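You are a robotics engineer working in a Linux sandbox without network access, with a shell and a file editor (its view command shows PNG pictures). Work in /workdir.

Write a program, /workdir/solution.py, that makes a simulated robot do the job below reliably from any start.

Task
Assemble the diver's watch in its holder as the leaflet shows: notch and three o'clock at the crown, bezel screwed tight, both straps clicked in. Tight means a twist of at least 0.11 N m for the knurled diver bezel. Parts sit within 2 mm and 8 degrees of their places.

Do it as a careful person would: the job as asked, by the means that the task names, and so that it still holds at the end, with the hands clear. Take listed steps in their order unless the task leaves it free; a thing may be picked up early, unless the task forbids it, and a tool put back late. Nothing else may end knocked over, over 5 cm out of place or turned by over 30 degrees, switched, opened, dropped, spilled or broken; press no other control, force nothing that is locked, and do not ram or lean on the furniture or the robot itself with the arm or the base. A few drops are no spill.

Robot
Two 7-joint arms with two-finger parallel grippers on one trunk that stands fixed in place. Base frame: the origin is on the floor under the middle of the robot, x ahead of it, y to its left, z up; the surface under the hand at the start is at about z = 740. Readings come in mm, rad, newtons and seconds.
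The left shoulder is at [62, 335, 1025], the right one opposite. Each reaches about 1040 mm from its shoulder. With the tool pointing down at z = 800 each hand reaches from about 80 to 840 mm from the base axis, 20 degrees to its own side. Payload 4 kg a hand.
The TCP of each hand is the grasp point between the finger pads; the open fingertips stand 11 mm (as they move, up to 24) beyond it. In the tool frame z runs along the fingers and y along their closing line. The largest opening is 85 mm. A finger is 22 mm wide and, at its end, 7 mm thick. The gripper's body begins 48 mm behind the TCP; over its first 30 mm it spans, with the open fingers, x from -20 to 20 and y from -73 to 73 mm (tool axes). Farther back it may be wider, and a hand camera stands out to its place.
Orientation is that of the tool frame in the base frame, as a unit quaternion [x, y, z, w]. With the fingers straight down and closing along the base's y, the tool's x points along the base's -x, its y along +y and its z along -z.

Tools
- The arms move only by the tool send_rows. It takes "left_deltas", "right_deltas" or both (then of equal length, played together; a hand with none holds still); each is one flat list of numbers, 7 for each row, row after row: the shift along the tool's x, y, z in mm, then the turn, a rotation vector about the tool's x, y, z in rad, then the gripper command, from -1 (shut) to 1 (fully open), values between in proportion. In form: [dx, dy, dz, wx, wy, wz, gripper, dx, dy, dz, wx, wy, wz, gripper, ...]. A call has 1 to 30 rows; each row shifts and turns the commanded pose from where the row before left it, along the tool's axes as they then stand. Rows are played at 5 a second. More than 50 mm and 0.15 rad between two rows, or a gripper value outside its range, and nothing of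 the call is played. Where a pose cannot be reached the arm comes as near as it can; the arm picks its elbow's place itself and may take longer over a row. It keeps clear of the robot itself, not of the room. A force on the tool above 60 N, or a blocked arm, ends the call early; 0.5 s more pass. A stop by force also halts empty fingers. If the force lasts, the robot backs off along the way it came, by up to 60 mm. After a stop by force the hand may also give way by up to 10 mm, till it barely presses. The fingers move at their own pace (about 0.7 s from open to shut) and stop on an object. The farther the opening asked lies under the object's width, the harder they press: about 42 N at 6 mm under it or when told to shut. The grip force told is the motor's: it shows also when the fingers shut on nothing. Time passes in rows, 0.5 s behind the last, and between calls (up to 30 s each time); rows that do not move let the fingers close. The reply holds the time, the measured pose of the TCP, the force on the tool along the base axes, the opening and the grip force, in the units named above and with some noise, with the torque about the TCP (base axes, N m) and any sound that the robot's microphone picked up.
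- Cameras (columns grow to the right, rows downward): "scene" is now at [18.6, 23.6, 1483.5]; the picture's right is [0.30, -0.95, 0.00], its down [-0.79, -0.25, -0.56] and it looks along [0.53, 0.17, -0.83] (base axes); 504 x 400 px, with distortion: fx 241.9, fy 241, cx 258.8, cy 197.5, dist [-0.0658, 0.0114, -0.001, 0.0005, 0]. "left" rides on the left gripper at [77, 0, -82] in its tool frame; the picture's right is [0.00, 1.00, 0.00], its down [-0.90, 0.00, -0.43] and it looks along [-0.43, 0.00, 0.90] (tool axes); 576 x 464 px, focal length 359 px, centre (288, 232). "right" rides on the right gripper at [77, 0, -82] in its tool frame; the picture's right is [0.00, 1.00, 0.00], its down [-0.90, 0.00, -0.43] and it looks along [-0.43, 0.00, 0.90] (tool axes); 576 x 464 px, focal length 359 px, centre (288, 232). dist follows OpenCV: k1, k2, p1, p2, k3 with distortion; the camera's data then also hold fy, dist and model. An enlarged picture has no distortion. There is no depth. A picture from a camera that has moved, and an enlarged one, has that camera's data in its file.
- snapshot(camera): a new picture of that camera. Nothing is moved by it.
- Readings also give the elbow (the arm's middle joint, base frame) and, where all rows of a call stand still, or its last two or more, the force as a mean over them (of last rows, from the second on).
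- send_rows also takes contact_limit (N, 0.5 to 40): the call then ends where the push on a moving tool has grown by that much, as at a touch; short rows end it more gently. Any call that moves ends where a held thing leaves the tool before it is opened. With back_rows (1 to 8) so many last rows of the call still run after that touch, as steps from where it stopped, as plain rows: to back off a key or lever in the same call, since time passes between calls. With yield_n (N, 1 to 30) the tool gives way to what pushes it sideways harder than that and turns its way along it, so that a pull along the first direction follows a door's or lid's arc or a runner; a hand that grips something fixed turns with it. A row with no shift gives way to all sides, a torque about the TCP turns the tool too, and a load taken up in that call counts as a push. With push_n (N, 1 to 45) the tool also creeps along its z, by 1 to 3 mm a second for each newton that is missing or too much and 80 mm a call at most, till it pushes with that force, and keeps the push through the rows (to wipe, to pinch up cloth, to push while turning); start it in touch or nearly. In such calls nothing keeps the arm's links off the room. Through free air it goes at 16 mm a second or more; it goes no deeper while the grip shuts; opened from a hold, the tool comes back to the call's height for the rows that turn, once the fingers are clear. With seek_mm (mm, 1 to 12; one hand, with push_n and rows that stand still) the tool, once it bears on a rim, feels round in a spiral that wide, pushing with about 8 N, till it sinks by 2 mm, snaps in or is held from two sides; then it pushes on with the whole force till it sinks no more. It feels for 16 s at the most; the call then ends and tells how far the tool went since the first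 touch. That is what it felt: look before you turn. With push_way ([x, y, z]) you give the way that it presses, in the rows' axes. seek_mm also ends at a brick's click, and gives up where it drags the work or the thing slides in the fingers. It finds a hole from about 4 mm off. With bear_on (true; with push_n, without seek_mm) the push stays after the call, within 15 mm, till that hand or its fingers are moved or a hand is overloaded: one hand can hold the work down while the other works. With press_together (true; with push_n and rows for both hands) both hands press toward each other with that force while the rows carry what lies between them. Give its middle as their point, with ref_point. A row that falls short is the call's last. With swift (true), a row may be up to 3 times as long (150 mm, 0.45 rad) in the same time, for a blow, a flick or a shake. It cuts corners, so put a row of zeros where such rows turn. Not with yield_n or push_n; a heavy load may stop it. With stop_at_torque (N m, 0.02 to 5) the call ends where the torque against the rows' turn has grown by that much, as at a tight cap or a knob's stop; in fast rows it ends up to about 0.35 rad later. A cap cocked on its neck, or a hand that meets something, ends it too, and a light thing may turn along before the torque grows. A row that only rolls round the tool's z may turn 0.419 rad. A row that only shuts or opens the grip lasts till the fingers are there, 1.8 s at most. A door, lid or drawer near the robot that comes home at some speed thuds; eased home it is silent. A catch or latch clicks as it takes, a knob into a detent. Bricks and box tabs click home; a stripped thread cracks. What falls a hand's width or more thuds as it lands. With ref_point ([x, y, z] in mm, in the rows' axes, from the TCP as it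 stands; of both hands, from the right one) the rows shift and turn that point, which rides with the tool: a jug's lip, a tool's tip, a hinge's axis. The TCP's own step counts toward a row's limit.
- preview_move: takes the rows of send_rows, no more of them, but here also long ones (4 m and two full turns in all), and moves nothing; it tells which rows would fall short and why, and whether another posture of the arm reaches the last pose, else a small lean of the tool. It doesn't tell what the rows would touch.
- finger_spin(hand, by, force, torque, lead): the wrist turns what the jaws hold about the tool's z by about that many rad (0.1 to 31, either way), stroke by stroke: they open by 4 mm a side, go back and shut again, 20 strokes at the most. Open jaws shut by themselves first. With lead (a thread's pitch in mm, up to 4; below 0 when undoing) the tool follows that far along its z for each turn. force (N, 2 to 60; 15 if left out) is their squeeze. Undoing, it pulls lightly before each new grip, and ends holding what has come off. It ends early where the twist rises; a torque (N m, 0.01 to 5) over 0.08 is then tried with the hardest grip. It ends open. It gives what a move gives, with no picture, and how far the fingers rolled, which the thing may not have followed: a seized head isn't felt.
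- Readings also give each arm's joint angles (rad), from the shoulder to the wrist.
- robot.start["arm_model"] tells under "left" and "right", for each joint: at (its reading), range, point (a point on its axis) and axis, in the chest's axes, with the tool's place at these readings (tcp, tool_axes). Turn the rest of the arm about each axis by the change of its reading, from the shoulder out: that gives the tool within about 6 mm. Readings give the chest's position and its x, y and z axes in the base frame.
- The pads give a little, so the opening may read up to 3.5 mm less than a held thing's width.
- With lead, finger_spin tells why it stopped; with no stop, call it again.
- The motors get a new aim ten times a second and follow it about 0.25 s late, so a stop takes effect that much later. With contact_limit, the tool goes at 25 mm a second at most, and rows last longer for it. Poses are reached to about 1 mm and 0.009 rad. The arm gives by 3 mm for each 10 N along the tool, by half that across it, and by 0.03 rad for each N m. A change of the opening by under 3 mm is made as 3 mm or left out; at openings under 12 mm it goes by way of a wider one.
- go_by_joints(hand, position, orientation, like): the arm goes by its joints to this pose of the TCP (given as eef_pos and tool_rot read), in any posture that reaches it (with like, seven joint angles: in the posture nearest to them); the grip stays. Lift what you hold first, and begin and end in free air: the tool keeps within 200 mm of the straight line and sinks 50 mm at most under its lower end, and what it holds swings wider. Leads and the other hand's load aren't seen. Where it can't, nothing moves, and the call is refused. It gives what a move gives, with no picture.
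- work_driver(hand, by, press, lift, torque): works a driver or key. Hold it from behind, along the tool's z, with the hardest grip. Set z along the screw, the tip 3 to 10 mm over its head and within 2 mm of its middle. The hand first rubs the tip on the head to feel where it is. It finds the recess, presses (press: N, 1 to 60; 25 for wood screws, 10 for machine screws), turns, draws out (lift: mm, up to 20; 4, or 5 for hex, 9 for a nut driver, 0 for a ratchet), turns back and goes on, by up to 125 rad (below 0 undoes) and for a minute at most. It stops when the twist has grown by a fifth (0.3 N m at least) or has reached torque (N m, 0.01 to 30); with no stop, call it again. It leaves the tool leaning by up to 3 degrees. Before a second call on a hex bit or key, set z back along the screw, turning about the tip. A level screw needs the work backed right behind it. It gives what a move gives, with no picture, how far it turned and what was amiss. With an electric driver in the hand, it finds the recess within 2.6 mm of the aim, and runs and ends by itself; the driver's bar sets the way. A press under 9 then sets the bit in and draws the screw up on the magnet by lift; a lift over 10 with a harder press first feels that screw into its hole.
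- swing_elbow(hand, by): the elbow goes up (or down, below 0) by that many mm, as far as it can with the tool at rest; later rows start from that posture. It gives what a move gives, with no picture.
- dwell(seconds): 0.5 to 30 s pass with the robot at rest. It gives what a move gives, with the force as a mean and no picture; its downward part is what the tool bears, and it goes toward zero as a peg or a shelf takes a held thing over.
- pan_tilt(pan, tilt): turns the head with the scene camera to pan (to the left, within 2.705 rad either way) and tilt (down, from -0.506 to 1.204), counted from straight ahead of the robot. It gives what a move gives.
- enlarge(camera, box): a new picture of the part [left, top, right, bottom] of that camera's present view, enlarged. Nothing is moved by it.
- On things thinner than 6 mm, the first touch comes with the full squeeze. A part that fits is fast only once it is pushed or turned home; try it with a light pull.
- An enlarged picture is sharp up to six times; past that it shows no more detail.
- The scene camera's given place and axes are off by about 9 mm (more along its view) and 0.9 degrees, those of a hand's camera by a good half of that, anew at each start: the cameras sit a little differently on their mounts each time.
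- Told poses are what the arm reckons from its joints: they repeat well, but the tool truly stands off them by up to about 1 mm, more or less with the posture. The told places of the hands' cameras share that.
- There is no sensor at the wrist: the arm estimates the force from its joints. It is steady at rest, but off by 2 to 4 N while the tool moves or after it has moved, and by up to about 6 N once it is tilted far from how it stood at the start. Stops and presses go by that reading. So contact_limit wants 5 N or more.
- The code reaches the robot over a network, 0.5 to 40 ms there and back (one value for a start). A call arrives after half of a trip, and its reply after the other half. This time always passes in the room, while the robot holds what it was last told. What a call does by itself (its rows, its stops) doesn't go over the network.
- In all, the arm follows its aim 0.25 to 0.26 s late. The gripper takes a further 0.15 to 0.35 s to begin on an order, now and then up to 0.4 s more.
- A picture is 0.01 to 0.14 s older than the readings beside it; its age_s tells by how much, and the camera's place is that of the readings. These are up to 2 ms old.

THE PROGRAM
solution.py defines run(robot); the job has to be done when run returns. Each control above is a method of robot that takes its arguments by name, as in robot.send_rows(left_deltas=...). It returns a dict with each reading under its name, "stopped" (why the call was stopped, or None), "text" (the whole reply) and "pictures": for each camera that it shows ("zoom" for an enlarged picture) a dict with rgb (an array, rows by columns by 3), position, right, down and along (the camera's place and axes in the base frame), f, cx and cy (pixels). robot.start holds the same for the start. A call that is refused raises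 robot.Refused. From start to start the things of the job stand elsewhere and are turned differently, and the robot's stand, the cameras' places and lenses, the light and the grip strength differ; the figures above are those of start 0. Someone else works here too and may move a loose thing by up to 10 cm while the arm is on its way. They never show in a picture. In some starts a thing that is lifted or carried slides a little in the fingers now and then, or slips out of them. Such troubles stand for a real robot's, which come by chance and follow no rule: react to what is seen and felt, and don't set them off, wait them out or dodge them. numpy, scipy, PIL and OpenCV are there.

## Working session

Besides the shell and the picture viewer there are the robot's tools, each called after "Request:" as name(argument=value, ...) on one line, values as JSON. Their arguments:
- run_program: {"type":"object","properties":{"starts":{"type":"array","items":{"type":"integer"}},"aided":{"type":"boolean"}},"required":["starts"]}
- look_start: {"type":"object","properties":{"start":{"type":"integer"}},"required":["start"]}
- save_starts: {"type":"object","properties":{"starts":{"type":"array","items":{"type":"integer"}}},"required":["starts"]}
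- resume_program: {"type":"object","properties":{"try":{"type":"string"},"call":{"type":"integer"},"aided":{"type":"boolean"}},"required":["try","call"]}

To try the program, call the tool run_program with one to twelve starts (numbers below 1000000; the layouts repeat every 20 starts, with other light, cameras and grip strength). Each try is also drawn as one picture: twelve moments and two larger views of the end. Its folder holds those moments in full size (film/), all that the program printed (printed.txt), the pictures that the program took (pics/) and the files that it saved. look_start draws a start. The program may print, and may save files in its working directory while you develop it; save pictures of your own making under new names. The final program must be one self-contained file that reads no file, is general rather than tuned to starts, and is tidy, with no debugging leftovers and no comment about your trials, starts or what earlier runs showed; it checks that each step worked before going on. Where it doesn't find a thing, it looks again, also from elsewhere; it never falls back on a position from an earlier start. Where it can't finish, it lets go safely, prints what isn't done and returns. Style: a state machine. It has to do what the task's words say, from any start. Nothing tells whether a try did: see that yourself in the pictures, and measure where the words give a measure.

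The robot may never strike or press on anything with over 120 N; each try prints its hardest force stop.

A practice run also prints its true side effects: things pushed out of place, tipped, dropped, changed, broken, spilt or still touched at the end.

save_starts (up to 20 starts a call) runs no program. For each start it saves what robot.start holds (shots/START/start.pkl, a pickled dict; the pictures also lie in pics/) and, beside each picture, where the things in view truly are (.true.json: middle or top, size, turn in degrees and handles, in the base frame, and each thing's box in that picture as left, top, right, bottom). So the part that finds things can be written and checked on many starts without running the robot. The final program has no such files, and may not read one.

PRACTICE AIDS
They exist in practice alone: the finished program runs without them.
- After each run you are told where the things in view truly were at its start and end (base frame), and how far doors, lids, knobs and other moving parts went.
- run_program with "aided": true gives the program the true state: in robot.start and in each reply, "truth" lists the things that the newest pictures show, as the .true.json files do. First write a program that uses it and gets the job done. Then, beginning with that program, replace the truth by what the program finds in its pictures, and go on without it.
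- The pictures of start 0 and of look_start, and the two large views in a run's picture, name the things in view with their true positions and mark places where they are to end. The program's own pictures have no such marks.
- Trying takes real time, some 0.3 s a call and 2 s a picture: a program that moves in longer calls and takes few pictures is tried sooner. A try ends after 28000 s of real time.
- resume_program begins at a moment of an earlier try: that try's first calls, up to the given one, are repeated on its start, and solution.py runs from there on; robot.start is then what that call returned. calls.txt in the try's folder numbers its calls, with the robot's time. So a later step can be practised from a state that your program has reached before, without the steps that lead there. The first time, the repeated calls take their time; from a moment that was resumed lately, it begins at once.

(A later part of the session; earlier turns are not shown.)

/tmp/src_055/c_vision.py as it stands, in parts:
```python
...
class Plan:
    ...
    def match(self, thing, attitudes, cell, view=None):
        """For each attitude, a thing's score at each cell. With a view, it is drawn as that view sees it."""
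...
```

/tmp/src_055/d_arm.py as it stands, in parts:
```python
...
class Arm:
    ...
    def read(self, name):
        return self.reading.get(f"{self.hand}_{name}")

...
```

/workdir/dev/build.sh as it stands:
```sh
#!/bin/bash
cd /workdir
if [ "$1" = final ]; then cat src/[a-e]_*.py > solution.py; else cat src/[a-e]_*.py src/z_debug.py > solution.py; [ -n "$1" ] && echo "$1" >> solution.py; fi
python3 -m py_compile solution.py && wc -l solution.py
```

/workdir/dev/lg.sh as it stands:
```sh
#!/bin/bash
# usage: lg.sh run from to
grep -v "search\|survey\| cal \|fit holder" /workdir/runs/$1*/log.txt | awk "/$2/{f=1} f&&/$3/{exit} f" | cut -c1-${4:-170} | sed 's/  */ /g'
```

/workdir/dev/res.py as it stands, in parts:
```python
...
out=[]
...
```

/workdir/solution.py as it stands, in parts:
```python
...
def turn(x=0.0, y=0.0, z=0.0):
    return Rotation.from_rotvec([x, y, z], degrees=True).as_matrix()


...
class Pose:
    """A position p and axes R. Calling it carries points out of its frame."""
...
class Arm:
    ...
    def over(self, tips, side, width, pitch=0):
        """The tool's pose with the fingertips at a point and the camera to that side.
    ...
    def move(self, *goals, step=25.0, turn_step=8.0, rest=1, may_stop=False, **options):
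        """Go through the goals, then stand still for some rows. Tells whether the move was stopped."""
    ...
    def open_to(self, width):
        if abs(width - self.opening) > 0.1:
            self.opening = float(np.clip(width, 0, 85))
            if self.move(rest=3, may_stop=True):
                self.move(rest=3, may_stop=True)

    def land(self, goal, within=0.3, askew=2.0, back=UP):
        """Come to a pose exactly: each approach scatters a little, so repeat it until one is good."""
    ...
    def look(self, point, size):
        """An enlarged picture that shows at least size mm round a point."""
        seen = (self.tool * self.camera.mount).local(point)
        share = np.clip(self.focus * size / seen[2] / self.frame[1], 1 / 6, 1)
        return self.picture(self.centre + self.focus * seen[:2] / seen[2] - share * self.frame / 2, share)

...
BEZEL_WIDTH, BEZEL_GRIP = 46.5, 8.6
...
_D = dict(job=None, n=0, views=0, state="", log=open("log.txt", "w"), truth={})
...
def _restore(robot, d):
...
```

Request:
run_program(starts=[100,101,102,103,104,105,106,107,108,109])

```text
start 100: the program ran to its end; ended at 948 s after 684 calls; force stops 0; side effects: none; picture: runs/055_start100/film.png
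truly, at the start (base frame, mm): steel diver case middle [609.0, 238.0, 765.0], turned -101.0 degrees; notched casing ring middle [586.0, 318.0, 761.0], turned -101.0 degrees; blue dial movement middle [518.0, 255.0, 763.0], turned -101.0 degrees; stemmed diver crown middle [607.0, 64.0, 763.0], turned -99.0 degrees; orange dial ring middle [478.0, 338.0, 760.0], turned -101.0 degrees; thick diver crystal middle [430.0, 272.0, 761.0], turned -101.0 degrees; knurled diver bezel middle [595.0, -12.0, 763.0], turned -99.0 degrees; short diver strap middle [470.0, 81.0, 762.0], turned -99.0 degrees; long diver strap middle [456.0, 10.0, 761.0], turned -99.0 degrees; strap parts board middle [507.0, 38.0, 752.0], turned -99.0 degrees; case parts board middle [530.0, 290.0, 750.0], turned -101.0 degrees; clock battery middle [407.0, -227.0, 761.0], turned -90.0 degrees; rubber shaft washer middle [407.0, -305.0, 760.0], turned -90.0 degrees; washer board middle [407.0, -315.0, 750.0], turned -90.0 degrees; brass shaft washer middle [407.0, -360.0, 760.0], turned -90.0 degrees; leaflet middle [833.0, 200.0, 873.0], turned -95.0 degrees
truly, at the end (base frame, mm): steel diver case middle [520.0, 156.0, 770.0], turned -90.0 degrees; notched casing ring middle [520.0, 156.0, 768.0], turned -90.0 degrees; blue dial movement middle [520.0, 156.0, 769.0], turned -91.0 degrees; stemmed diver crown middle [520.0, 136.0, 768.0], turned -90.0 degrees; orange dial ring middle [520.0, 156.0, 773.0], turned -90.0 degrees; thick diver crystal middle [520.0, 157.0, 775.0], turned -90.0 degrees; knurled diver bezel middle [520.0, 156.0, 775.0], turned -122.0 degrees; short diver strap middle [589.0, 157.0, 769.0], turned -89.0 degrees; long diver strap middle [438.0, 158.0, 768.0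], turned -92.0 degrees; strap parts board middle [507.0, 38.0, 752.0], turned -99.0 degrees; case parts board middle [530.0, 290.0, 750.0], turned -101.0 degrees; knurled shaft nut middle [407.0, -415.0, 762.0], turned -90.0 degrees; brass shaft washer middle [407.0, -360.0, 760.0], turned -90.0 degrees; rubber shaft washer middle [407.0, -305.0, 760.0], turned -90.0 degrees; washer board middle [407.0, -315.0, 750.0], turned -90.0 degrees; clock battery middle [407.0, -227.0, 761.0], turned -90.0 degrees
FIND, crown: the place is out of reach
The watch is assembled.

start 101: the program ran to its end; ended at 775 s after 570 calls; force stops 0; side effects: none; picture: runs/055_start101/film.png
truly, at the start (base frame, mm): steel diver case middle [662.0, 267.0, 765.0], turned -86.0 degrees; notched casing ring middle [619.0, 338.0, 761.0], turned -86.0 degrees; blue dial movement middle [569.0, 261.0, 763.0], turned -86.0 degrees; stemmed diver crown middle [619.0, 17.0, 763.0], turned -86.0 degrees; orange dial ring middle [509.0, 331.0, 760.0], turned -86.0 degrees; thick diver crystal middle [480.0, 254.0, 761.0], turned -86.0 degrees; knurled diver bezel middle [624.0, -61.0, 763.0], turned -86.0 degrees; short diver strap middle [482.0, 2.0, 762.0], turned -86.0 degrees; long diver strap middle [484.0, -70.0, 761.0], turned -86.0 degrees; clock battery middle [457.0, -227.0, 761.0], turned -90.0 degrees; strap parts board middle [527.0, -31.0, 752.0], turned -86.0 degrees; rubber shaft washer middle [457.0, -305.0, 760.0], turned -90.0 degrees; washer board middle [457.0, -315.0, 750.0], turned -90.0 degrees; blue dial pan middle [620.0, -330.0, 760.0], turned -90.0 degrees; dial rest middle [620.0, -330.0, 746.0], turned -90.0 degrees; brass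 shaft washer middle [457.0, -360.0, 760.0], turned -90.0 degrees
truly, at the end (base frame, mm): steel diver case middle [570.0, 156.0, 770.0], turned -90.0 degrees; notched casing ring middle [571.0, 156.0, 768.0], turned -91.0 degrees; blue dial movement middle [570.0, 156.0, 769.0], turned -91.0 degrees; stemmed diver crown middle [570.0, 136.0, 768.0], turned -90.0 degrees; orange dial ring middle [570.0, 156.0, 773.0], turned -91.0 degrees; thick diver crystal middle [570.0, 156.0, 775.0], turned -92.0 degrees; knurled diver bezel middle [570.0, 156.0, 775.0], turned -117.0 degrees; short diver strap middle [639.0, 157.0, 769.0], turned -89.0 degrees; long diver strap middle [489.0, 157.0, 768.0], turned -91.0 degrees; case parts board middle [572.0, 297.0, 750.0], turned -86.0 degrees; strap parts board middle [527.0, -31.0, 752.0], turned -86.0 degrees; knurled shaft nut middle [457.0, -415.0, 762.0], turned -90.0 degrees; brass shaft washer middle [457.0, -360.0, 760.0], turned -90.0 degrees; rubber shaft washer middle [457.0, -305.0, 760.0], turned -90.0 degrees; blue dial pan middle [620.0, -330.0, 760.0], turned -90.0 degrees; washer board middle [457.0, -315.0, 750.0], turned -90.0 degrees
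The watch is assembled.

start 102: the program ran to its end; ended at 719 s after 519 calls; force stops 0; side effects: none; picture: runs/055_start102/film.png
truly, at the start (base frame, mm): steel diver case middle [537.0, 247.0, 765.0], turned -93.0 degrees; notched casing ring middle [502.0, 323.0, 761.0], turned -93.0 degrees; blue dial movement middle [444.0, 251.0, 763.0], turned -93.0 degrees; stemmed diver crown middle [571.0, 79.0, 763.0], turned -74.0 degrees; orange dial ring middle [393.0, 328.0, 760.0], turned -93.0 degrees; thick diver crystal middle [354.0, 255.0, 761.0], turned -93.0 degrees; knurled diver bezel middle [592.0, 4.0, 763.0], turned -74.0 degrees; short diver strap middle [440.0, 35.0, 762.0], turned -74.0 degrees; long diver strap middle [457.0, -35.0, 761.0], turned -74.0 degrees; strap parts board middle [491.0, 12.0, 752.0], turned -74.0 degrees; case parts board middle [451.0, 287.0, 750.0], turned -93.0 degrees; clock battery middle [407.0, -227.0, 761.0], turned -90.0 degrees; rubber shaft washer middle [407.0, -305.0, 760.0], turned -90.0 degrees; washer board middle [407.0, -315.0, 750.0], turned -90.0 degrees
truly, at the end (base frame, mm): steel diver case middle [520.0, 156.0, 770.0], turned -90.0 degrees; notched casing ring middle [520.0, 156.0, 768.0], turned -91.0 degrees; blue dial movement middle [520.0, 156.0, 769.0], turned -94.0 degrees; stemmed diver crown middle [520.0, 136.0, 768.0], turned -90.0 degrees; orange dial ring middle [520.0, 156.0, 773.0], turned -91.0 degrees; thick diver crystal middle [520.0, 156.0, 775.0], turned -91.0 degrees; knurled diver bezel middle [520.0, 156.0, 775.0], turned -120.0 degrees; short diver strap middle [589.0, 158.0, 769.0], turned -88.0 degrees; long diver strap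 middle [439.0, 157.0, 768.0], turned -91.0 degrees; strap parts board middle [491.0, 12.0, 752.0], turned -74.0 degrees; case parts board middle [451.0, 287.0, 750.0], turned -93.0 degrees; knurled shaft nut middle [407.0, -415.0, 762.0], turned -90.0 degrees; brass shaft washer middle [407.0, -360.0, 760.0], turned -90.0 degrees; rubber shaft washer middle [407.0, -305.0, 760.0], turned -90.0 degrees; washer board middle [407.0, -315.0, 750.0], turned -90.0 degrees; clock battery middle [407.0, -227.0, 761.0], turned -90.0 degrees
The watch is assembled.

start 103: the program ran to its end; ended at 796 s after 584 calls; force stops 0; side effects: none; picture: runs/055_start103/film.png
truly, at the start (base frame, mm): steel diver case middle [619.0, 285.0, 765.0], turned -96.0 degrees; notched casing ring middle [588.0, 362.0, 761.0], turned -96.0 degrees; blue dial movement middle [526.0, 294.0, 763.0], turned -96.0 degrees; stemmed diver crown middle [608.0, 32.0, 763.0], turned -101.0 degrees; orange dial ring middle [479.0, 373.0, 760.0], turned -96.0 degrees; thick diver crystal middle [437.0, 303.0, 761.0], turned -96.0 degrees; knurled diver bezel middle [592.0, -44.0, 763.0], turned -101.0 degrees; short diver strap middle [472.0, 54.0, 762.0], turned -101.0 degrees; long diver strap middle [455.0, -16.0, 761.0], turned -101.0 degrees; strap parts board middle [506.0, 10.0, 752.0], turned -101.0 degrees; clock battery middle [407.0, -227.0, 761.0], turned -90.0 degrees; case parts board middle [535.0, 330.0, 750.0], turned -96.0 degrees; blue dial pan middle [570.0, -330.0, 760.0], turned -90.0 degrees; rubber shaft washer middle [407.0, -305.0, 760.0], turned -90.0 degrees; dial rest middle [570.0, -330.0, 746.0], turned -90.0 degrees; washer board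 middle [407.0, -315.0, 750.0], turned -90.0 degrees
truly, at the end (base frame, mm): steel diver case middle [520.0, 156.0, 770.0], turned -90.0 degrees; notched casing ring middle [520.0, 156.0, 768.0], turned -90.0 degrees; blue dial movement middle [520.0, 156.0, 769.0], turned -92.0 degrees; stemmed diver crown middle [520.0, 136.0, 768.0], turned -90.0 degrees; orange dial ring middle [520.0, 156.0, 773.0], turned -91.0 degrees; thick diver crystal middle [520.0, 156.0, 775.0], turned -92.0 degrees; knurled diver bezel middle [520.0, 156.0, 775.0], turned -126.0 degrees; short diver strap middle [589.0, 157.0, 769.0], turned -89.0 degrees; long diver strap middle [439.0, 157.0, 768.0], turned -91.0 degrees; strap parts board middle [506.0, 10.0, 752.0], turned -101.0 degrees; case parts board middle [535.0, 330.0, 750.0], turned -96.0 degrees; blue dial pan middle [570.0, -330.0, 760.0], turned -90.0 degrees; dial rest middle [570.0, -330.0, 746.0], turned -90.0 degrees; knurled shaft nut middle [407.0, -415.0, 762.0], turned -90.0 degrees; brass shaft washer middle [407.0, -360.0, 760.0], turned -90.0 degrees; rubber shaft washer middle [407.0, -305.0, 760.0], turned -90.0 degrees
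The watch is assembled.

start 104: the program ran to its end; ended at 774 s after 567 calls; force stops 0; side effects: none; picture: runs/055_start104/film.png
truly, at the start (base frame, mm): steel diver case middle [665.0, 353.0, 765.0], turned -78.0 degrees; notched casing ring middle [612.0, 417.0, 761.0], turned -78.0 degrees; blue dial movement middle [574.0, 333.0, 763.0], turned -78.0 degrees; orange dial ring middle [504.0, 393.0, 760.0], turned -78.0 degrees; thick diver crystal middle [486.0, 314.0, 761.0], turned -78.0 degrees; knurled diver bezel middle [652.0, 5.0, 763.0], turned -71.0 degrees; short diver strap middle [498.0, 27.0, 762.0], turned -71.0 degrees; long diver strap middle [520.0, -41.0, 761.0], turned -71.0 degrees; wooden clock case middle [629.0, -465.0, 751.0], turned -90.0 degrees; knurled shaft nut middle [457.0, -365.0, 762.0], turned -90.0 degrees; brass shaft washer middle [457.0, -310.0, 760.0], turned -90.0 degrees; case parts board middle [571.0, 369.0, 750.0], turned -78.0 degrees; rubber shaft washer middle [457.0, -255.0, 760.0], turned -90.0 degrees; washer board middle [457.0, -265.0, 750.0], turned -90.0 degrees; blue dial pan middle [620.0, -280.0, 760.0], turned -90.0 degrees; dial rest middle [620.0, -280.0, 746.0], turned -90.0 degrees
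truly, at the end (base frame, mm): steel diver case middle [570.0, 206.0, 770.0], turned -90.0 degrees; notched casing ring middle [570.0, 206.0, 768.0], turned -90.0 degrees; blue dial movement middle [570.0, 206.0, 769.0], turned -94.0 degrees; stemmed diver crown middle [570.0, 186.0, 768.0], turned -90.0 degrees; orange dial ring middle [570.0, 206.0, 773.0], turned -91.0 degrees; thick diver crystal middle [570.0, 206.0, 775.0], turned -92.0 degrees; knurled diver bezel middle [570.0, 206.0, 775.0], turned -111.0 degrees; short diver strap middle [639.0, 206.0, 769.0], turned -90.0 degrees; long diver strap middle [489.0, 207.0, 768.0], turned -91.0 degrees; case parts board middle [571.0, 369.0, 750.0], turned -78.0 degrees; knurled shaft nut middle [457.0, -365.0, 762.0], turned -90.0 degrees; strap parts board middle [550.0, 7.0, 752.0], turned -71.0 degrees; brass shaft washer middle [457.0, -310.0, 760.0], turned -90.0 degrees; rubber shaft washer middle [457.0, -255.0, 760.0], turned -90.0 degrees; washer board middle [457.0, -265.0, 750.0], turned -90.0 degrees; wooden clock case middle [629.0, -465.0, 751.0], turned -90.0 degrees
The watch is assembled.

start 105: the program ran to its end; ended at 783 s after 577 calls; force stops 0; side effects: none; picture: runs/055_start105/film.png
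truly, at the start (base frame, mm): steel diver case middle [626.0, 299.0, 765.0], turned -85.0 degrees; notched casing ring middle [582.0, 370.0, 761.0], turned -85.0 degrees; blue dial movement middle [534.0, 291.0, 763.0], turned -85.0 degrees; stemmed diver crown middle [594.0, 49.0, 763.0], turned -90.0 degrees; orange dial ring middle [472.0, 360.0, 760.0], turned -85.0 degrees; thick diver crystal middle [444.0, 283.0, 761.0], turned -85.0 degrees; knurled diver bezel middle [595.0, -28.0, 763.0], turned -90.0 degrees; short diver strap middle [457.0, 43.0, 762.0], turned -90.0 degrees; long diver strap middle [455.0, -29.0, 761.0], turned -90.0 degrees; strap parts board middle [499.0, 8.0, 752.0], turned -90.0 degrees; clock battery middle [407.0, -177.0, 761.0], turned -90.0 degrees; rubber shaft washer middle [407.0, -255.0, 760.0], turned -90.0 degrees; washer board middle [407.0, -265.0, 750.0], turned -90.0 degrees; blue dial pan middle [570.0, -280.0, 760.0], turned -90.0 degrees; brass shaft washer middle [407.0, -310.0, 760.0], turned -90.0 degrees; dial rest middle [570.0, -280.0, 746.0], turned -90.0 degrees
truly, at the end (base frame, mm): steel diver case middle [520.0, 206.0, 770.0], turned -90.0 degrees; notched casing ring middle [520.0, 206.0, 768.0], turned -91.0 degrees; blue dial movement middle [520.0, 206.0, 769.0], turned -90.0 degrees; stemmed diver crown middle [520.0, 186.0, 768.0], turned -90.0 degrees; orange dial ring middle [520.0, 206.0, 773.0], turned -91.0 degrees; thick diver crystal middle [521.0, 206.0, 775.0], turned -91.0 degrees; knurled diver bezel middle [520.0, 206.0, 775.0], turned -113.0 degrees; short diver strap middle [589.0, 206.0, 769.0], turned -89.0 degrees; long diver strap middle [439.0, 206.0, 768.0], turned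 -90.0 degrees; case parts board middle [535.0, 327.0, 750.0], turned -85.0 degrees; knurled shaft nut middle [407.0, -365.0, 762.0], turned -90.0 degrees; strap parts board middle [499.0, 8.0, 752.0], turned -90.0 degrees; brass shaft washer middle [407.0, -310.0, 760.0], turned -90.0 degrees; rubber shaft washer middle [407.0, -255.0, 760.0], turned -90.0 degrees; wooden clock case middle [579.0, -465.0, 751.0], turned -90.0 degrees; washer board middle [407.0, -265.0, 750.0], turned -90.0 degrees
The watch is assembled.

start 106: the program ran to its end; ended at 782 s after 562 calls; force stops 0; side effects: none; picture: runs/055_start106/film.png
truly, at the start (base frame, mm): steel diver case middle [552.0, 254.0, 765.0], turned -87.0 degrees; notched casing ring middle [510.0, 326.0, 761.0], turned -87.0 degrees; blue dial movement middle [459.0, 249.0, 763.0], turned -87.0 degrees; stemmed diver crown middle [563.0, 69.0, 763.0], turned -72.0 degrees; orange dial ring middle [400.0, 320.0, 760.0], turned -87.0 degrees; thick diver crystal middle [369.0, 244.0, 761.0], turned -87.0 degrees; knurled diver bezel middle [587.0, -4.0, 763.0], turned -72.0 degrees; short diver strap middle [434.0, 21.0, 762.0], turned -72.0 degrees; long diver strap middle [454.0, -48.0, 761.0], turned -72.0 degrees; case parts board middle [462.0, 285.0, 750.0], turned -87.0 degrees; strap parts board middle [486.0, 0.0, 752.0], turned -72.0 degrees; clock battery middle [407.0, -227.0, 761.0], turned -90.0 degrees; rubber shaft washer middle [407.0, -305.0, 760.0], turned -90.0 degrees; washer board middle [407.0, -315.0, 750.0], turned -90.0 degrees; brass shaft washer middle [407.0, -360.0, 760.0], turned -90.0 degrees
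truly, at the end (base frame, mm): steel diver case middle [520.0, 156.0, 770.0], turned -90.0 degrees; notched casing ring middle [519.0, 156.0, 768.0], turned -90.0 degrees; blue dial movement middle [520.0, 156.0, 769.0], turned -90.0 degrees; stemmed diver crown middle [520.0, 136.0, 768.0], turned -89.0 degrees; orange dial ring middle [520.0, 156.0, 773.0], turned -91.0 degrees; thick diver crystal middle [520.0, 156.0, 775.0], turned -92.0 degrees; knurled diver bezel middle [520.0, 156.0, 775.0], turned -121.0 degrees; short diver strap middle [589.0, 157.0, 769.0], turned -88.0 degrees; long diver strap middle [438.0, 156.0, 768.0], turned -90.0 degrees; strap parts board middle [486.0, 0.0, 752.0], turned -72.0 degrees; case parts board middle [462.0, 285.0, 750.0], turned -87.0 degrees; knurled shaft nut middle [407.0, -415.0, 762.0], turned -90.0 degrees; brass shaft washer middle [407.0, -360.0, 760.0], turned -90.0 degrees; rubber shaft washer middle [407.0, -305.0, 760.0], turned -90.0 degrees; washer board middle [407.0, -315.0, 750.0], turned -90.0 degrees; leaflet middle [831.0, 52.0, 873.0], turned -80.0 degrees
The watch is assembled.

start 107: the program ran to its end; ended at 750 s after 553 calls; force stops 0; side effects: none; picture: runs/055_start107/film.png
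truly, at the start (base frame, mm): steel diver case middle [613.0, 391.0, 765.0], turned -81.0 degrees; notched casing ring middle [564.0, 458.0, 761.0], turned -81.0 degrees; blue dial movement middle [521.0, 376.0, 763.0], turned -81.0 degrees; stemmed diver crown middle [622.0, 190.0, 763.0], turned -72.0 degrees; orange dial ring middle [455.0, 441.0, 760.0], turned -81.0 degrees; thick diver crystal middle [432.0, 362.0, 761.0], turned -81.0 degrees; knurled diver bezel middle [646.0, 116.0, 763.0], turned -72.0 degrees; short diver strap middle [493.0, 141.0, 762.0], turned -72.0 degrees; long diver strap middle [513.0, 72.0, 761.0], turned -72.0 degrees; clock battery middle [407.0, -127.0, 761.0], turned -90.0 degrees; strap parts board middle [544.0, 121.0, 752.0], turned -72.0 degrees; case parts board middle [520.0, 413.0, 750.0], turned -81.0 degrees; rubber shaft washer middle [407.0, -205.0, 760.0], turned -90.0 degrees; washer board middle [407.0, -215.0, 750.0], turned -90.0 degrees; brass shaft washer middle [407.0, -260.0, 760.0], turned -90.0 degrees; blue dial pan middle [570.0, -230.0, 760.0], turned -90.0 degrees
truly, at the end (base frame, mm): steel diver case middle [520.0, 256.0, 770.0], turned -90.0 degrees; notched casing ring middle [520.0, 256.0, 768.0], turned -91.0 degrees; blue dial movement middle [520.0, 256.0, 769.0], turned -91.0 degrees; stemmed diver crown middle [520.0, 236.0, 768.0], turned -90.0 degrees; orange dial ring middle [520.0, 257.0, 773.0], turned -91.0 degrees; thick diver crystal middle [520.0, 256.0, 775.0], turned -91.0 degrees; knurled diver bezel middle [520.0, 256.0, 775.0], turned -116.0 degrees; short diver strap middle [589.0, 256.0, 769.0], turned -90.0 degrees; long diver strap middle [439.0, 256.0, 768.0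], turned -90.0 degrees; strap parts board middle [544.0, 121.0, 752.0], turned -72.0 degrees; case parts board middle [520.0, 413.0, 750.0], turned -81.0 degrees; knurled shaft nut middle [407.0, -315.0, 762.0], turned -90.0 degrees; brass shaft washer middle [407.0, -260.0, 760.0], turned -90.0 degrees; rubber shaft washer middle [407.0, -205.0, 760.0], turned -90.0 degrees; washer board middle [407.0, -215.0, 750.0], turned -90.0 degrees; leaflet middle [825.0, 179.0, 873.0], turned -87.0 degrees
The watch is assembled.

start 108: the program ran to its end; ended at 845 s after 604 calls; force stops 0; side effects: none; picture: runs/055_start108/film.png
truly, at the start (base frame, mm): steel diver case middle [664.0, 270.0, 765.0], turned -90.0 degrees; notched casing ring middle [627.0, 344.0, 761.0], turned -90.0 degrees; blue dial movement middle [571.0, 270.0, 763.0], turned -90.0 degrees; stemmed diver crown middle [694.0, -19.0, 763.0], turned -113.0 degrees; orange dial ring middle [517.0, 344.0, 760.0], turned -90.0 degrees; thick diver crystal middle [481.0, 270.0, 761.0], turned -90.0 degrees; knurled diver bezel middle [663.0, -90.0, 763.0], turned -113.0 degrees; short diver strap middle [565.0, 31.0, 762.0], turned -113.0 degrees; long diver strap middle [534.0, -34.0, 761.0], turned -113.0 degrees; clock battery middle [507.0, -227.0, 761.0], turned -90.0 degrees; strap parts board middle [590.0, -19.0, 752.0], turned -113.0 degrees; rubber shaft washer middle [507.0, -305.0, 760.0], turned -90.0 degrees; washer board middle [507.0, -315.0, 750.0], turned -90.0 degrees; case parts board middle [577.0, 306.0, 750.0], turned -90.0 degrees; brass shaft washer middle [507.0, -360.0, 760.0], turned -90.0 degrees; blue dial pan middle [670.0, -330.0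, 760.0], turned -90.0 degrees
truly, at the end (base frame, mm): steel diver case middle [620.0, 156.0, 770.0], turned -90.0 degrees; notched casing ring middle [620.0, 156.0, 768.0], turned -91.0 degrees; blue dial movement middle [620.0, 156.0, 769.0], turned -92.0 degrees; stemmed diver crown middle [620.0, 136.0, 768.0], turned -89.0 degrees; orange dial ring middle [620.0, 156.0, 773.0], turned -92.0 degrees; thick diver crystal middle [620.0, 156.0, 775.0], turned -93.0 degrees; knurled diver bezel middle [620.0, 156.0, 775.0], turned 156.0 degrees; short diver strap middle [689.0, 156.0, 769.0], turned -90.0 degrees; long diver strap middle [538.0, 157.0, 768.0], turned -91.0 degrees; case parts board middle [577.0, 306.0, 750.0], turned -90.0 degrees; strap parts board middle [590.0, -19.0, 752.0], turned -113.0 degrees; knurled shaft nut middle [507.0, -415.0, 762.0], turned -90.0 degrees; brass shaft washer middle [507.0, -360.0, 760.0], turned -90.0 degrees; rubber shaft washer middle [507.0, -305.0, 760.0], turned -90.0 degrees; washer board middle [507.0, -315.0, 750.0], turned -90.0 degrees; clock battery middle [507.0, -227.0, 761.0], turned -90.0 degrees
LAY_ON, short strap: stopped in row 5 (left hand): the held thing left the tool; the commanded pose is now the measured one
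The watch is assembled.

start 109: the program ran to its end; ended at 790 s after 586 calls; force stops 0; side effects: none; picture: runs/055_start109/film.png
truly, at the start (base frame, mm): steel diver case middle [500.0, 236.0, 765.0], turned -120.0 degrees; notched casing ring middle [504.0, 319.0, 761.0], turned -120.0 degrees; blue dial movement middle [420.0, 283.0, 763.0], turned -120.0 degrees; stemmed diver crown middle [543.0, 83.0, 763.0], turned -81.0 degrees; orange dial ring middle [409.0, 374.0, 760.0], turned -120.0 degrees; thick diver crystal middle [342.0, 328.0, 761.0], turned -120.0 degrees; knurled diver bezel middle [555.0, 6.0, 763.0], turned -81.0 degrees; short diver strap middle [408.0, 56.0, 762.0], turned -81.0 degrees; long diver strap middle [416.0, -15.0, 761.0], turned -81.0 degrees; strap parts board middle [455.0, 27.0, 752.0], turned -81.0 degrees; case parts board middle [442.0, 311.0, 750.0], turned -120.0 degrees; clock battery middle [307.0, -227.0, 761.0], turned -90.0 degrees; leaflet middle [730.0, 239.0, 873.0], turned -85.0 degrees; rubber shaft washer middle [307.0, -305.0, 760.0], turned -90.0 degrees
truly, at the end (base frame, mm): steel diver case middle [420.0, 156.0, 770.0], turned -90.0 degrees; notched casing ring middle [420.0, 156.0, 768.0], turned -90.0 degrees; blue dial movement middle [420.0, 156.0, 769.0], turned -93.0 degrees; stemmed diver crown middle [420.0, 136.0, 768.0], turned -90.0 degrees; orange dial ring middle [420.0, 156.0, 773.0], turned -92.0 degrees; thick diver crystal middle [420.0, 156.0, 775.0], turned -92.0 degrees; knurled diver bezel middle [420.0, 156.0, 775.0], turned -115.0 degrees; short diver strap middle [489.0, 157.0, 769.0], turned -89.0 degrees; long diver strap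 middle [338.0, 156.0, 768.0], turned -90.0 degrees; strap parts board middle [455.0, 27.0, 752.0], turned -81.0 degrees; case parts board middle [442.0, 311.0, 750.0], turned -120.0 degrees; knurled shaft nut middle [307.0, -415.0, 762.0], turned -90.0 degrees; brass shaft washer middle [307.0, -360.0, 760.0], turned -90.0 degrees; rubber shaft washer middle [307.0, -305.0, 760.0], turned -90.0 degrees; blue dial pan middle [470.0, -330.0, 760.0], turned -90.0 degrees; washer board middle [307.0, -315.0, 750.0], turned -90.0 degrees
The watch is assembled.
```

View /workdir/runs/055_start102/film.png

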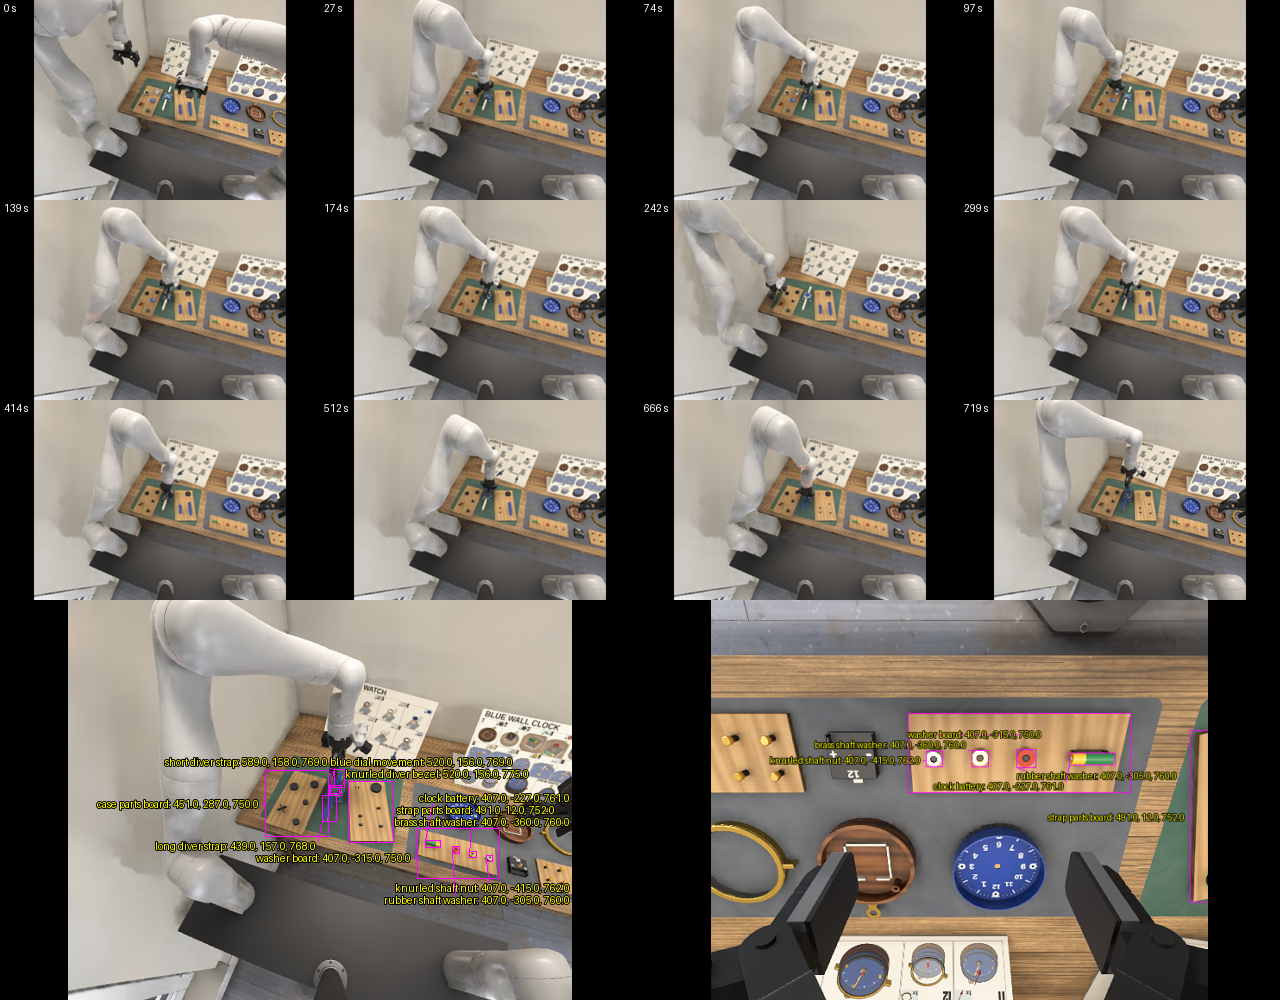

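```bash
cd /workdir; ls runs/055_start102 | grep -v "^v[0-9]"; dev/lg.sh 055_start100 "^FIND crown" "^PICK crown" 200; echo; dev/lg.sh 055_start108 "^LAY_ON bezel" "^NEXT bezel" 150 | grep -v "fit\| \. " | head -40; cat dev/clk.sh
```

```text
calls.txt
film
film.png
fits.pkl
log.txt
pics
printed.txt
snap.pkl
solution.py
FIND crown call 130 t 183 cpu 33 w 84.7/0.1 
 ! 136 send_rows ['left hand out of reach, approached as far as the arm can: row 5 (row 5: joint 4 at its end (1 is at the shoulder); short by 3.0 mm and 0.122 rad)']
 TROUBLE Trouble('the place is out of reach')
RECOVER crown call 136 t 199 cpu 38 w 84.7/0.0 
FIND crown call 137 t 200 cpu 38 w 84.7/0.1 
 fit crown [32, 33] [-4.46 87.14 -6.66] yaw 75.4 tilt 0.9 met 0.07 moved [0.21 0.21 0.75] [-0. -0.85 0.69]
 fit crown [32, 33] [-4.7 86.58 -8.37] yaw 74.9 tilt 3.7 met 0.07 moved [-0.4 0.29 -0.96] [-0. 3.7 0.15]
 fit crown [32, 33] [-3.2 88. 1.96] yaw 79.1 tilt 0.5 met 0.08 moved [0.17 0.77 1.46] [-0. -0.45 1.34]
 fit crown [32, 33] [-3.54 85.11 1.53] yaw 82.0 tilt 30.6 met 0.10 moved [-0.29 1.05 0.26] [-0. 0.6 1.07]
 fit crown [32, 33] [-2.94 85.05 1.61] yaw 85.6 tilt 30.6 met 0.12 moved [-0.28 0.59 0.36] [-0. 0.6 1.57]
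 fit crown [40, 41] [ 3.89 -116.88 -6.72] yaw -104.1 tilt 0.6 met 0.08 moved [0.33 0.24 0.4 ] [-0. 0.56 1.19]
 fit crown [40, 41] [ 2.13 -115.18 0.77] yaw -98.3 tilt 30.4 met 0.10 moved [ 0.27 0.34 -0.08] [-0. 0.4 0.82]
 fit crown [40, 41] [ 2. -115.44 1.57] yaw -101.4 tilt 29.5 met 0.10 moved [-0.13 0.36 0.26] [-0. -0.53 0.73]
 fit crown [40, 41] [ 3.91 -116.7 -6.69] yaw -103.9 tilt 1.5 met 0.08 moved [0.16 0.21 0.44] [-0. 1.47 1.35]
 fit crown [40, 41] [ 3.76 -116.68 -6.1 ] yaw -102.8 tilt 2.4 met 0.09 moved [0.02 0.22 0.23] [-0. 2.43 -0.51]
 fit crown [42, 43] [90.71 86.47 -5.22] yaw -9.3 tilt 0.9 met 0.42 moved [-0.43 -0.02 -0.81] [ 0. 0.94 -1.55]
 fit crown [42, 43] [90.73 86.46 -5.43] yaw -9.2 tilt 0.3 met 0.41 moved [-0.42 -0.03 -1.03] [ 0. 0.26 -1.49]
 fit crown [42, 43] [90.69 86.44 -5.17] yaw -9.6 tilt 1.1 met 0.42 moved [-0.44 -0.08 -0.76] [0. 1.12 1.14]
 fit crown [42, 43] [92.21 86.05 -5.92] yaw -9.8 tilt 9.7 met 0.37 moved [-1.23 -0.34 -1.4 ] [0. 3.33 0.95]
 fit crown [42, 43] [90.63 86.46 -5.73] yaw -9.1 tilt 0.1 met 0.41 moved [ 0.08 -0.12 -1.03] [ 0. -0.07 -1.3 ]
 fit crown [42, 43] [90.92 86.4 -5.11] yaw -9.7 tilt 0.0 met 0.41 moved [ 0.22 -0.04 -0. ] [ 0. 0. -0.43]

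LAY_ON bezel call 240 t 322 cpu 43 w 46.7/18.5 
 land 2 [-0.11 0.07 -0.25] yaw 0.23 F [ 0.3 -0.3 0.7]
CHECK bezel call 252 t 336 cpu 43 w 54.4/0.1 
TIGHTEN bezel call 257 t 340 cpu 45 w 85.1/0.0 
 land 2 [ 0.11 0.41 -0.03] yaw -0.18 F [ 0.4 -1.7 0.3]
 land 4 [-0.16 0.04 0.37] yaw 0.07 F [ 0.7 -1.1 1. ]
 ! 270 send_rows ['stopped in row 5 (left hand): the torque grew by the amount asked; the commanded pose is now the measured one']
 land 3 [-0.14 0.29 0.37] yaw 0.07 F [0.1 0.5 0.5]
 land 2 [-0.14 0.34 -0.13] yaw 0.07 F [-0.4 1.2 1.5]
 land 1 [-0.29 0.24 -0.33] yaw -0.04 F [0.4 0.5 0.1]
 land 2 [-0.04 0.14 0.07] yaw -0.18 F [0.6 0.7 1.6]
 ! 320 send_rows ['stopped in row 13 (left hand): the torque grew by the amount asked; the commanded pose is now the measured one']
 land 3 [ 0.31 0.17 -0.03] yaw 0.33 F [0.2 0.2 1.4]
 land 1 [-0.19 0.27 0.17] yaw -0.18 F [ 0.4 -1. 1.4]
 land 3 [ 0.32 -0.04 -0.13] yaw 0.33 F [ 1.5 -0.2 0. ]
 ! 366 send_rows ['stopped in row 10 (left hand): the torque grew by the amount asked; the commanded pose is now the measured one']
 land 3 [-0.11 -0.28 -0.33] yaw 0.07 F [ 1. -0.3 0. ]
#!/bin/bash
# truth of case and straps at each state from the first strap on
awk '/^LAY_ON short|^LAY_ON long/{f=1} / T steel/{c=$5 $6 $8} / T short/{s=$5 $6 $8} / T long/{l=$5 $6 $8} f&&/^[A-Z]/&&!/^(FIND|PICK|RECOVER|LEAVE)/{print $1,$2,"case",c,"short",s,"long",l} f&&/heard/{print "  snap"}' /workdir/runs/$1/log.txt | sed 's/\.0//g'
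```

```bash
cd /workdir; dev/lg.sh 055_start108 "^TIGHTEN bezel" "^NEXT bezel" 150 | awk '/ \. /{for(i=1;i<=NF;i++){if($i=="b")b=$(i+1); if($i=="Mz")m=$(i+1); if($i=="w")w=$(i+1)}; printf "%s/%s/%s ", b,m,w; next} /!/{print "\nSTOP"}' | fold -w 200; echo; echo; dev/lg.sh 055_start107 "^TIGHTEN bezel" "^NEXT bezel" 150 | awk '/ \. /{for(i=1;i<=NF;i++){if($i=="b")b=$(i+1); if($i=="Mz")m=$(i+1); if($i=="w")w=$(i+1)}; printf "%s/%s/%s ", b,m,w; next} /!/{print "\nSTOP"}' | fold -w 200
```

```text
48.3/-0.17/85.1 48.3/-0.17/54.4 48.3/0.1/54.4 47.8/0.07/54.4 47.8/0.07/46.7 -48.1/0.03/46.7 -48.1/0.03/55.2 47.7/0.01/55.2 48.1/0.01/55.2 48.1/0.17/55.2 48.1/0.01/55.2 48.1/-0.01/46.7 
STOP
27.5/-0.1/46.7 27.5/-0.1/55.2 48.2/-0.09/55.2 48.1/-0.01/55.2 48.1/0.04/55.2 48.1/0.04/46.7 45.3/-0.06/46.7 42.1/-0.08/46.7 39.0/-0.04/46.7 35.9/0.02/46.7 33.3/0.15/46.7 30.1/0.22/46.7 27.2/0.09/46.7 
24.1/0.13/46.7 21.3/0.02/46.7 18.0/0.01/46.7 14.9/0.1/46.7 11.9/0.04/46.7 9.2/0.04/46.7 5.8/-0.03/46.7 2.9/0.11/46.7 0.1/-0.03/46.7 -2.8/0.02/46.7 -5.8/0.18/46.7 -8.9/0.02/46.7 -12.1/0.08/46.7 -15.0/-
0.07/46.7 -17.7/0.16/46.7 -21.0/0.01/46.7 -23.9/0.07/46.7 -26.9/-0.02/46.7 -30.0/0.03/46.7 -32.9/0.0/46.7 -36.0/0.05/46.7 -39.0/0.04/46.7 -41.9/-0.07/46.7 -44.8/0.05/46.7 -44.8/0.04/54.7 48.1/0.11/54.
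7 48.1/0.07/54.7 48.0/0.02/46.7 -48.1/-0.2/46.7 -48.1/-0.19/55.2 48.0/0.01/55.2 48.0/-0.02/46.4 -48.1/-0.06/46.4 -48.1/-0.06/54.7 48.0/0.04/54.7 47.8/-0.02/54.7 47.8/-0.06/46.7 
STOP
-17.7/0.09/46.7 -17.7/0.09/54.4 47.8/0.01/54.4 48.3/0.07/54.4 48.3/-0.03/54.4 47.7/0.01/46.7 45.1/0.15/46.7 42.0/0.07/46.7 39.1/0.11/46.7 36.2/-0.04/46.7 33.0/-0.03/46.7 30.0/-0.08/46.7 27.2/0.01/46.7
 24.0/-0.03/46.7 21.0/0.0/46.7 18.3/-0.1/46.7 15.2/0.12/46.7 12.1/0.12/46.7 8.9/-0.1/46.7 6.1/-0.1/46.7 3.0/-0.09/46.7 0.2/-0.08/46.7 -3.0/-0.06/46.7 -6.0/0.04/46.7 -8.9/0.04/46.7 -12.0/-0.02/46.7 -15
.0/0.05/46.7 -17.9/-0.01/46.7 -21.0/-0.1/46.7 -24.1/0.01/46.7 -26.7/-0.16/46.7 -30.0/-0.04/46.7 -33.1/0.07/46.7 -35.8/0.12/46.7 -39.0/0.02/46.7 -42.1/-0.02/46.7 -44.8/-0.03/46.7 -44.8/0.03/54.7 47.8/0
.03/54.7 47.8/0.05/46.7 -48.0/-0.05/46.7 -48.0/0.04/55.2 47.8/0.1/55.2 47.8/0.01/55.2 48.3/-0.08/55.2 48.2/-0.1/46.7 
STOP
1.0/-0.1/46.7 1.0/-0.09/54.4 48.1/0.15/54.4 48.1/-0.09/54.4 48.1/0.05/54.4 48.1/0.05/46.7 45.0/0.12/46.7 41.9/0.03/46.7 39.0/0.12/46.7 36.2/-0.02/46.7 33.0/0.09/46.7 30.1/0.01/46.7 27.1/0.12/46.7 23.9
/0.1/46.7 21.3/0.21/46.7 17.9/0.11/46.7 15.2/0.11/46.7 12.2/0.17/46.7 9.2/0.13/46.7 6.1/0.09/46.7 3.4/0.32/46.7 0.6/0.34/46.7 -2.4/0.28/46.7 -5.6/0.32/46.7 -8.3/0.34/46.7 -11.1/0.36/46.7 -7.6/-0.04/46
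.7 -7.6/0.01/54.7 

47.9/0.12/84.8 47.9/0.11/54.7 47.9/0.1/54.7 47.9/0.1/54.7 47.9/0.08/46.7 -48.2/0.03/46.7 -48.2/0.03/55.0 47.9/0.19/55.0 47.8/0.08/55.0 47.8/0.08/55.0 48.3/0.03/46.7 
STOP
4.4/0.19/46.7 4.4/0.19/55.0 48.0/0.12/55.0 48.0/0.17/55.0 48.0/0.13/55.0 48.0/0.03/55.0 48.0/0.03/46.7 45.0/0.11/46.7 42.1/0.11/46.7 39.1/0.1/46.7 36.2/0.17/46.7 33.2/0.12/46.7 30.1/0.15/46.7 27.1/0.1
9/46.7 23.9/0.03/46.7 21.2/0.11/46.7 18.2/0.03/46.7 14.9/0.04/46.7 12.3/0.1/46.7 9.1/0.02/46.7 6.0/0.02/46.7 3.2/0.13/46.7 -0.0/0.04/46.7 -3.1/0.03/46.7 -5.8/0.09/46.7 -8.9/0.12/46.7 -12.0/0.14/46.7 -
14.8/0.15/46.7 -18.2/0.16/46.7 -21.0/0.15/46.7 -23.7/0.18/46.7 -26.8/0.2/46.7 -30.0/0.07/46.7 -33.1/0.07/46.7 -35.8/0.06/46.7 -38.7/0.06/46.7 -42.0/0.01/46.7 -44.7/0.05/46.7 -44.7/0.03/54.7 48.1/0.15/
54.7 48.1/0.11/54.7 48.1/0.11/46.7 -47.9/0.08/46.7 -47.9/0.09/54.4 48.0/0.07/54.4 48.0/0.05/46.7 -48.0/0.04/46.7 -48.0/0.04/54.4 47.7/0.13/54.4 47.7/0.08/54.4 48.1/0.15/54.4 48.1/0.16/54.4 48.1/0.15/4
6.7 -47.8/0.1/46.7 -47.8/0.08/54.7 48.1/0.05/54.7 48.1/0.13/54.7 48.1/0.15/54.7 47.5/0.14/46.7 -48.1/0.01/46.7 -48.1/-0.01/55.0 47.5/0.2/55.0 48.1/0.18/55.0 48.1/0.25/55.0 48.1/0.11/55.0 48.0/0.1/46.7
 -48.2/0.29/46.7 -48.2/0.28/54.4 47.7/-0.01/54.4 48.1/0.05/54.4 48.1/0.05/46.7 
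STOP
35.9/-0.01/46.7 35.9/0.0/54.4 47.7/0.07/54.4 47.7/0.07/46.7 45.0/-0.08/46.7 42.3/0.04/46.7 39.2/0.17/46.7 36.1/0.13/46.7 33.3/0.13/46.7 30.2/0.24/46.7 27.2/0.25/46.7 24.2/0.37/46.7 21.3/0.44/46.7 25.4
/0.02/46.7 25.4/0.0/54.7 
```

```bash
cd /workdir; cat > dev/tw.py <<'E'
import sys,glob,re,numpy as np
for f in sorted(glob.glob('/workdir/runs/%s*/log.txt'%sys.argv[1])):
    L=open(f).read().split('\n'); on=False; R=[]
    for l in L:
        if re.match('^[A-Z]',l): on=l.startswith('TIGHTEN')
        elif on and l.startswith('      .'):
            t=l.split(); R.append((float(t[t.index('b')+1]),float(t[t.index('Mz')+1]),float(t[t.index('w')+1]),float(t[-1])))
    if not R: continue
    R=np.array(R); held=R[:,3]>5
    tot=sum(max(0,R[i-1,0]-R[i,0]) for i in range(1,len(R)) if held[i] and held[i-1])
    free=R[~held&(R[:,0]>45),1]
    print(f.split('/')[-2],'turned %.0f'%tot,'idle %.2f sd %.2f'%(free.mean(),free.std()),'grip %.0f'%R[-3,3],' '.join('%.2f'%x for x in R[-16:-2,1][held[-16:-2]]-free.mean()))
E
python3 dev/tw.py 055; python3 dev/tw.py 046; python3 dev/tw.py 041
```

```text
055_start100 turned 757 idle 0.03 sd 0.08 grip 41 -0.05 -0.03 0.09 -0.00 0.05 0.07 0.05 0.12 0.10 0.18 0.27
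055_start101 turned 762 idle 0.07 sd 0.07 grip 40 -0.08 -0.05 0.11 0.08 0.01 -0.02 0.17 0.34
055_start102 turned 758 idle 0.08 sd 0.04 grip 36 0.03 -0.03 -0.03 -0.02 0.23 0.25 0.23 0.20 0.32
055_start103 turned 766 idle 0.03 sd 0.08 grip 37 0.08 0.03 0.06 0.06 0.13 0.18 0.17 0.35 0.39
055_start104 turned 750 idle -0.05 sd 0.08 grip 38 0.00 0.06 -0.02 0.06 0.14 0.17 0.25 0.27 0.15 0.29
055_start105 turned 753 idle -0.01 sd 0.11 grip 42 0.01 -0.03 -0.16 -0.10 0.00 -0.03 0.02 0.04 0.15
055_start106 turned 760 idle -0.04 sd 0.05 grip 33 0.07 0.03 0.03 -0.02 -0.07 0.15 0.23 0.22 0.29
055_start107 turned 751 idle 0.12 sd 0.05 grip 39 -0.07 -0.13 -0.05 -0.20 -0.08 0.05 0.01 0.01 0.12 0.13 0.25 0.32
055_start108 turned 762 idle 0.02 sd 0.08 grip 38 0.10 0.08 0.19 0.09 0.09 0.15 0.11 0.07 0.30 0.32 0.26 0.30 0.32 0.34
055_start109 turned 754 idle -0.03 sd 0.09 grip 35 -0.00 0.03 0.02 0.06 0.20 0.23 0.31 0.43
046_start51 turned 757 idle -0.01 sd 0.05 grip 38 0.12 0.03 0.06 0.00 0.00 0.17 0.26 0.32
046_start59 turned 758 idle -0.10 sd 0.06 grip 26 0.02 0.04 0.08 0.11 0.13 0.21 0.22 0.17 0.17 0.24 0.36
046_start73 turned 756 idle 0.10 sd 0.07 grip 22 -0.09 -0.09 -0.04 0.03 0.03 0.16 0.22 0.19 0.47
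046_start76 turned 760 idle -0.04 sd 0.08 grip 32 0.10 -0.01 0.18 0.27 0.21 0.25 0.26 0.32
046_start9 turned 753 idle -0.04 sd 0.06 grip 32 -0.05 0.03 0.01 0.05 0.14 0.23 0.22 0.26
041_start11 turned 753 idle 0.02 sd 0.06 grip 35 0.12 -0.12 0.06 -0.09 -0.06 0.30
041_start14 turned 797 idle 0.00 sd 0.08 grip 26 0.18 0.14 0.07 0.07 0.11 0.09 0.17 0.23 0.26 0.20 0.19 0.09 0.22 0.36
041_start15 turned 744 idle -0.09 sd 0.11 grip 24 0.09 0.08 -0.02 -0.02 0.07 0.24 0.29
041_start16 turned 758 idle 0.05 sd 0.06 grip 42 0.01 0.02 0.01 0.17 0.12 0.22 0.24 0.10 0.37
041_start17 turned 735 idle 0.08 sd 0.07 grip 34 -0.12 -0.02 -0.04 -0.03 0.04 0.11 0.04 0.14 0.22 0.29
041_start18 turned 764 idle 0.07 sd 0.08 grip 43 -0.03 0.00 -0.01 0.03 0.09 0.09 0.13 0.16 0.17 0.18 0.22 0.25 0.32
041_start19 turned 755 idle -0.01 sd 0.05 grip 34 0.08 -0.03 0.05 0.06 0.26 0.22 0.09 0.18 0.33
041_start7 turned 760 idle 0.11 sd 0.06 grip 35 0.10 0.10 0.09 0.06 0.01 -0.13 0.15 0.32
```

```bash
cd /workdir; cat dev/res.py; cp /tmp/x.py /tmp/x_turn.py; dev/build.sh "$(python3 dev/res.py 055_start105 NEXT 6)"; cat > /tmp/x.py <<'E'

def run(robot):
    j=_restore(robot,_D["snap"]); arm=j.arm; _D["state"]="TIGHTEN"
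    tips=j.case([0,0,BEZEL_GRIP]); start=arm.over(tips,j.holder.yaw+48,46.5)
    arm.land(start,within=0.5); idle=[]
    for k in range(6):
        arm.move(Pose(start.p, turn(z=-3*(k%2)-3) @ start.R), rest=2); idle.append(arm.twist)
    arm.land(start,within=0.5)
    arm.open_to(36.5); out=[]
    for angle in range(2,80,2):
        arm.move(Pose(start.p, turn(z=-angle) @ start.R), rest=2); out.append(arm.twist-np.mean(idle))
    print(np.round(idle,2), np.round(out,2), arm.heard)
    arm.open_to(55); arm.look(j.case([0,0,8]),70)
E
cat /tmp/x.py >> solution.py
```

```text
# usage: res.py RUN STATE STEP [nth] : prints the line to append, and the call to stderr
import sys,pickle,glob,base64
run,state,step=sys.argv[1:4]; nth=int(sys.argv[4]) if len(sys.argv)>4 else 0
out=[]
with open(glob.glob(f'/workdir/runs/{run}*/snap.pkl')[0],'rb') as f:
    while True:
        try: out.append(pickle.load(f))
        except EOFError: break
d=[x for x in out if x['state']==state and x['step']==int(step)][nth]
print('call',d['n'],file=sys.stderr)
print('run = _resume(%r)'%base64.b64encode(pickle.dumps(d)).decode())
1838 solution.pycall 372
```

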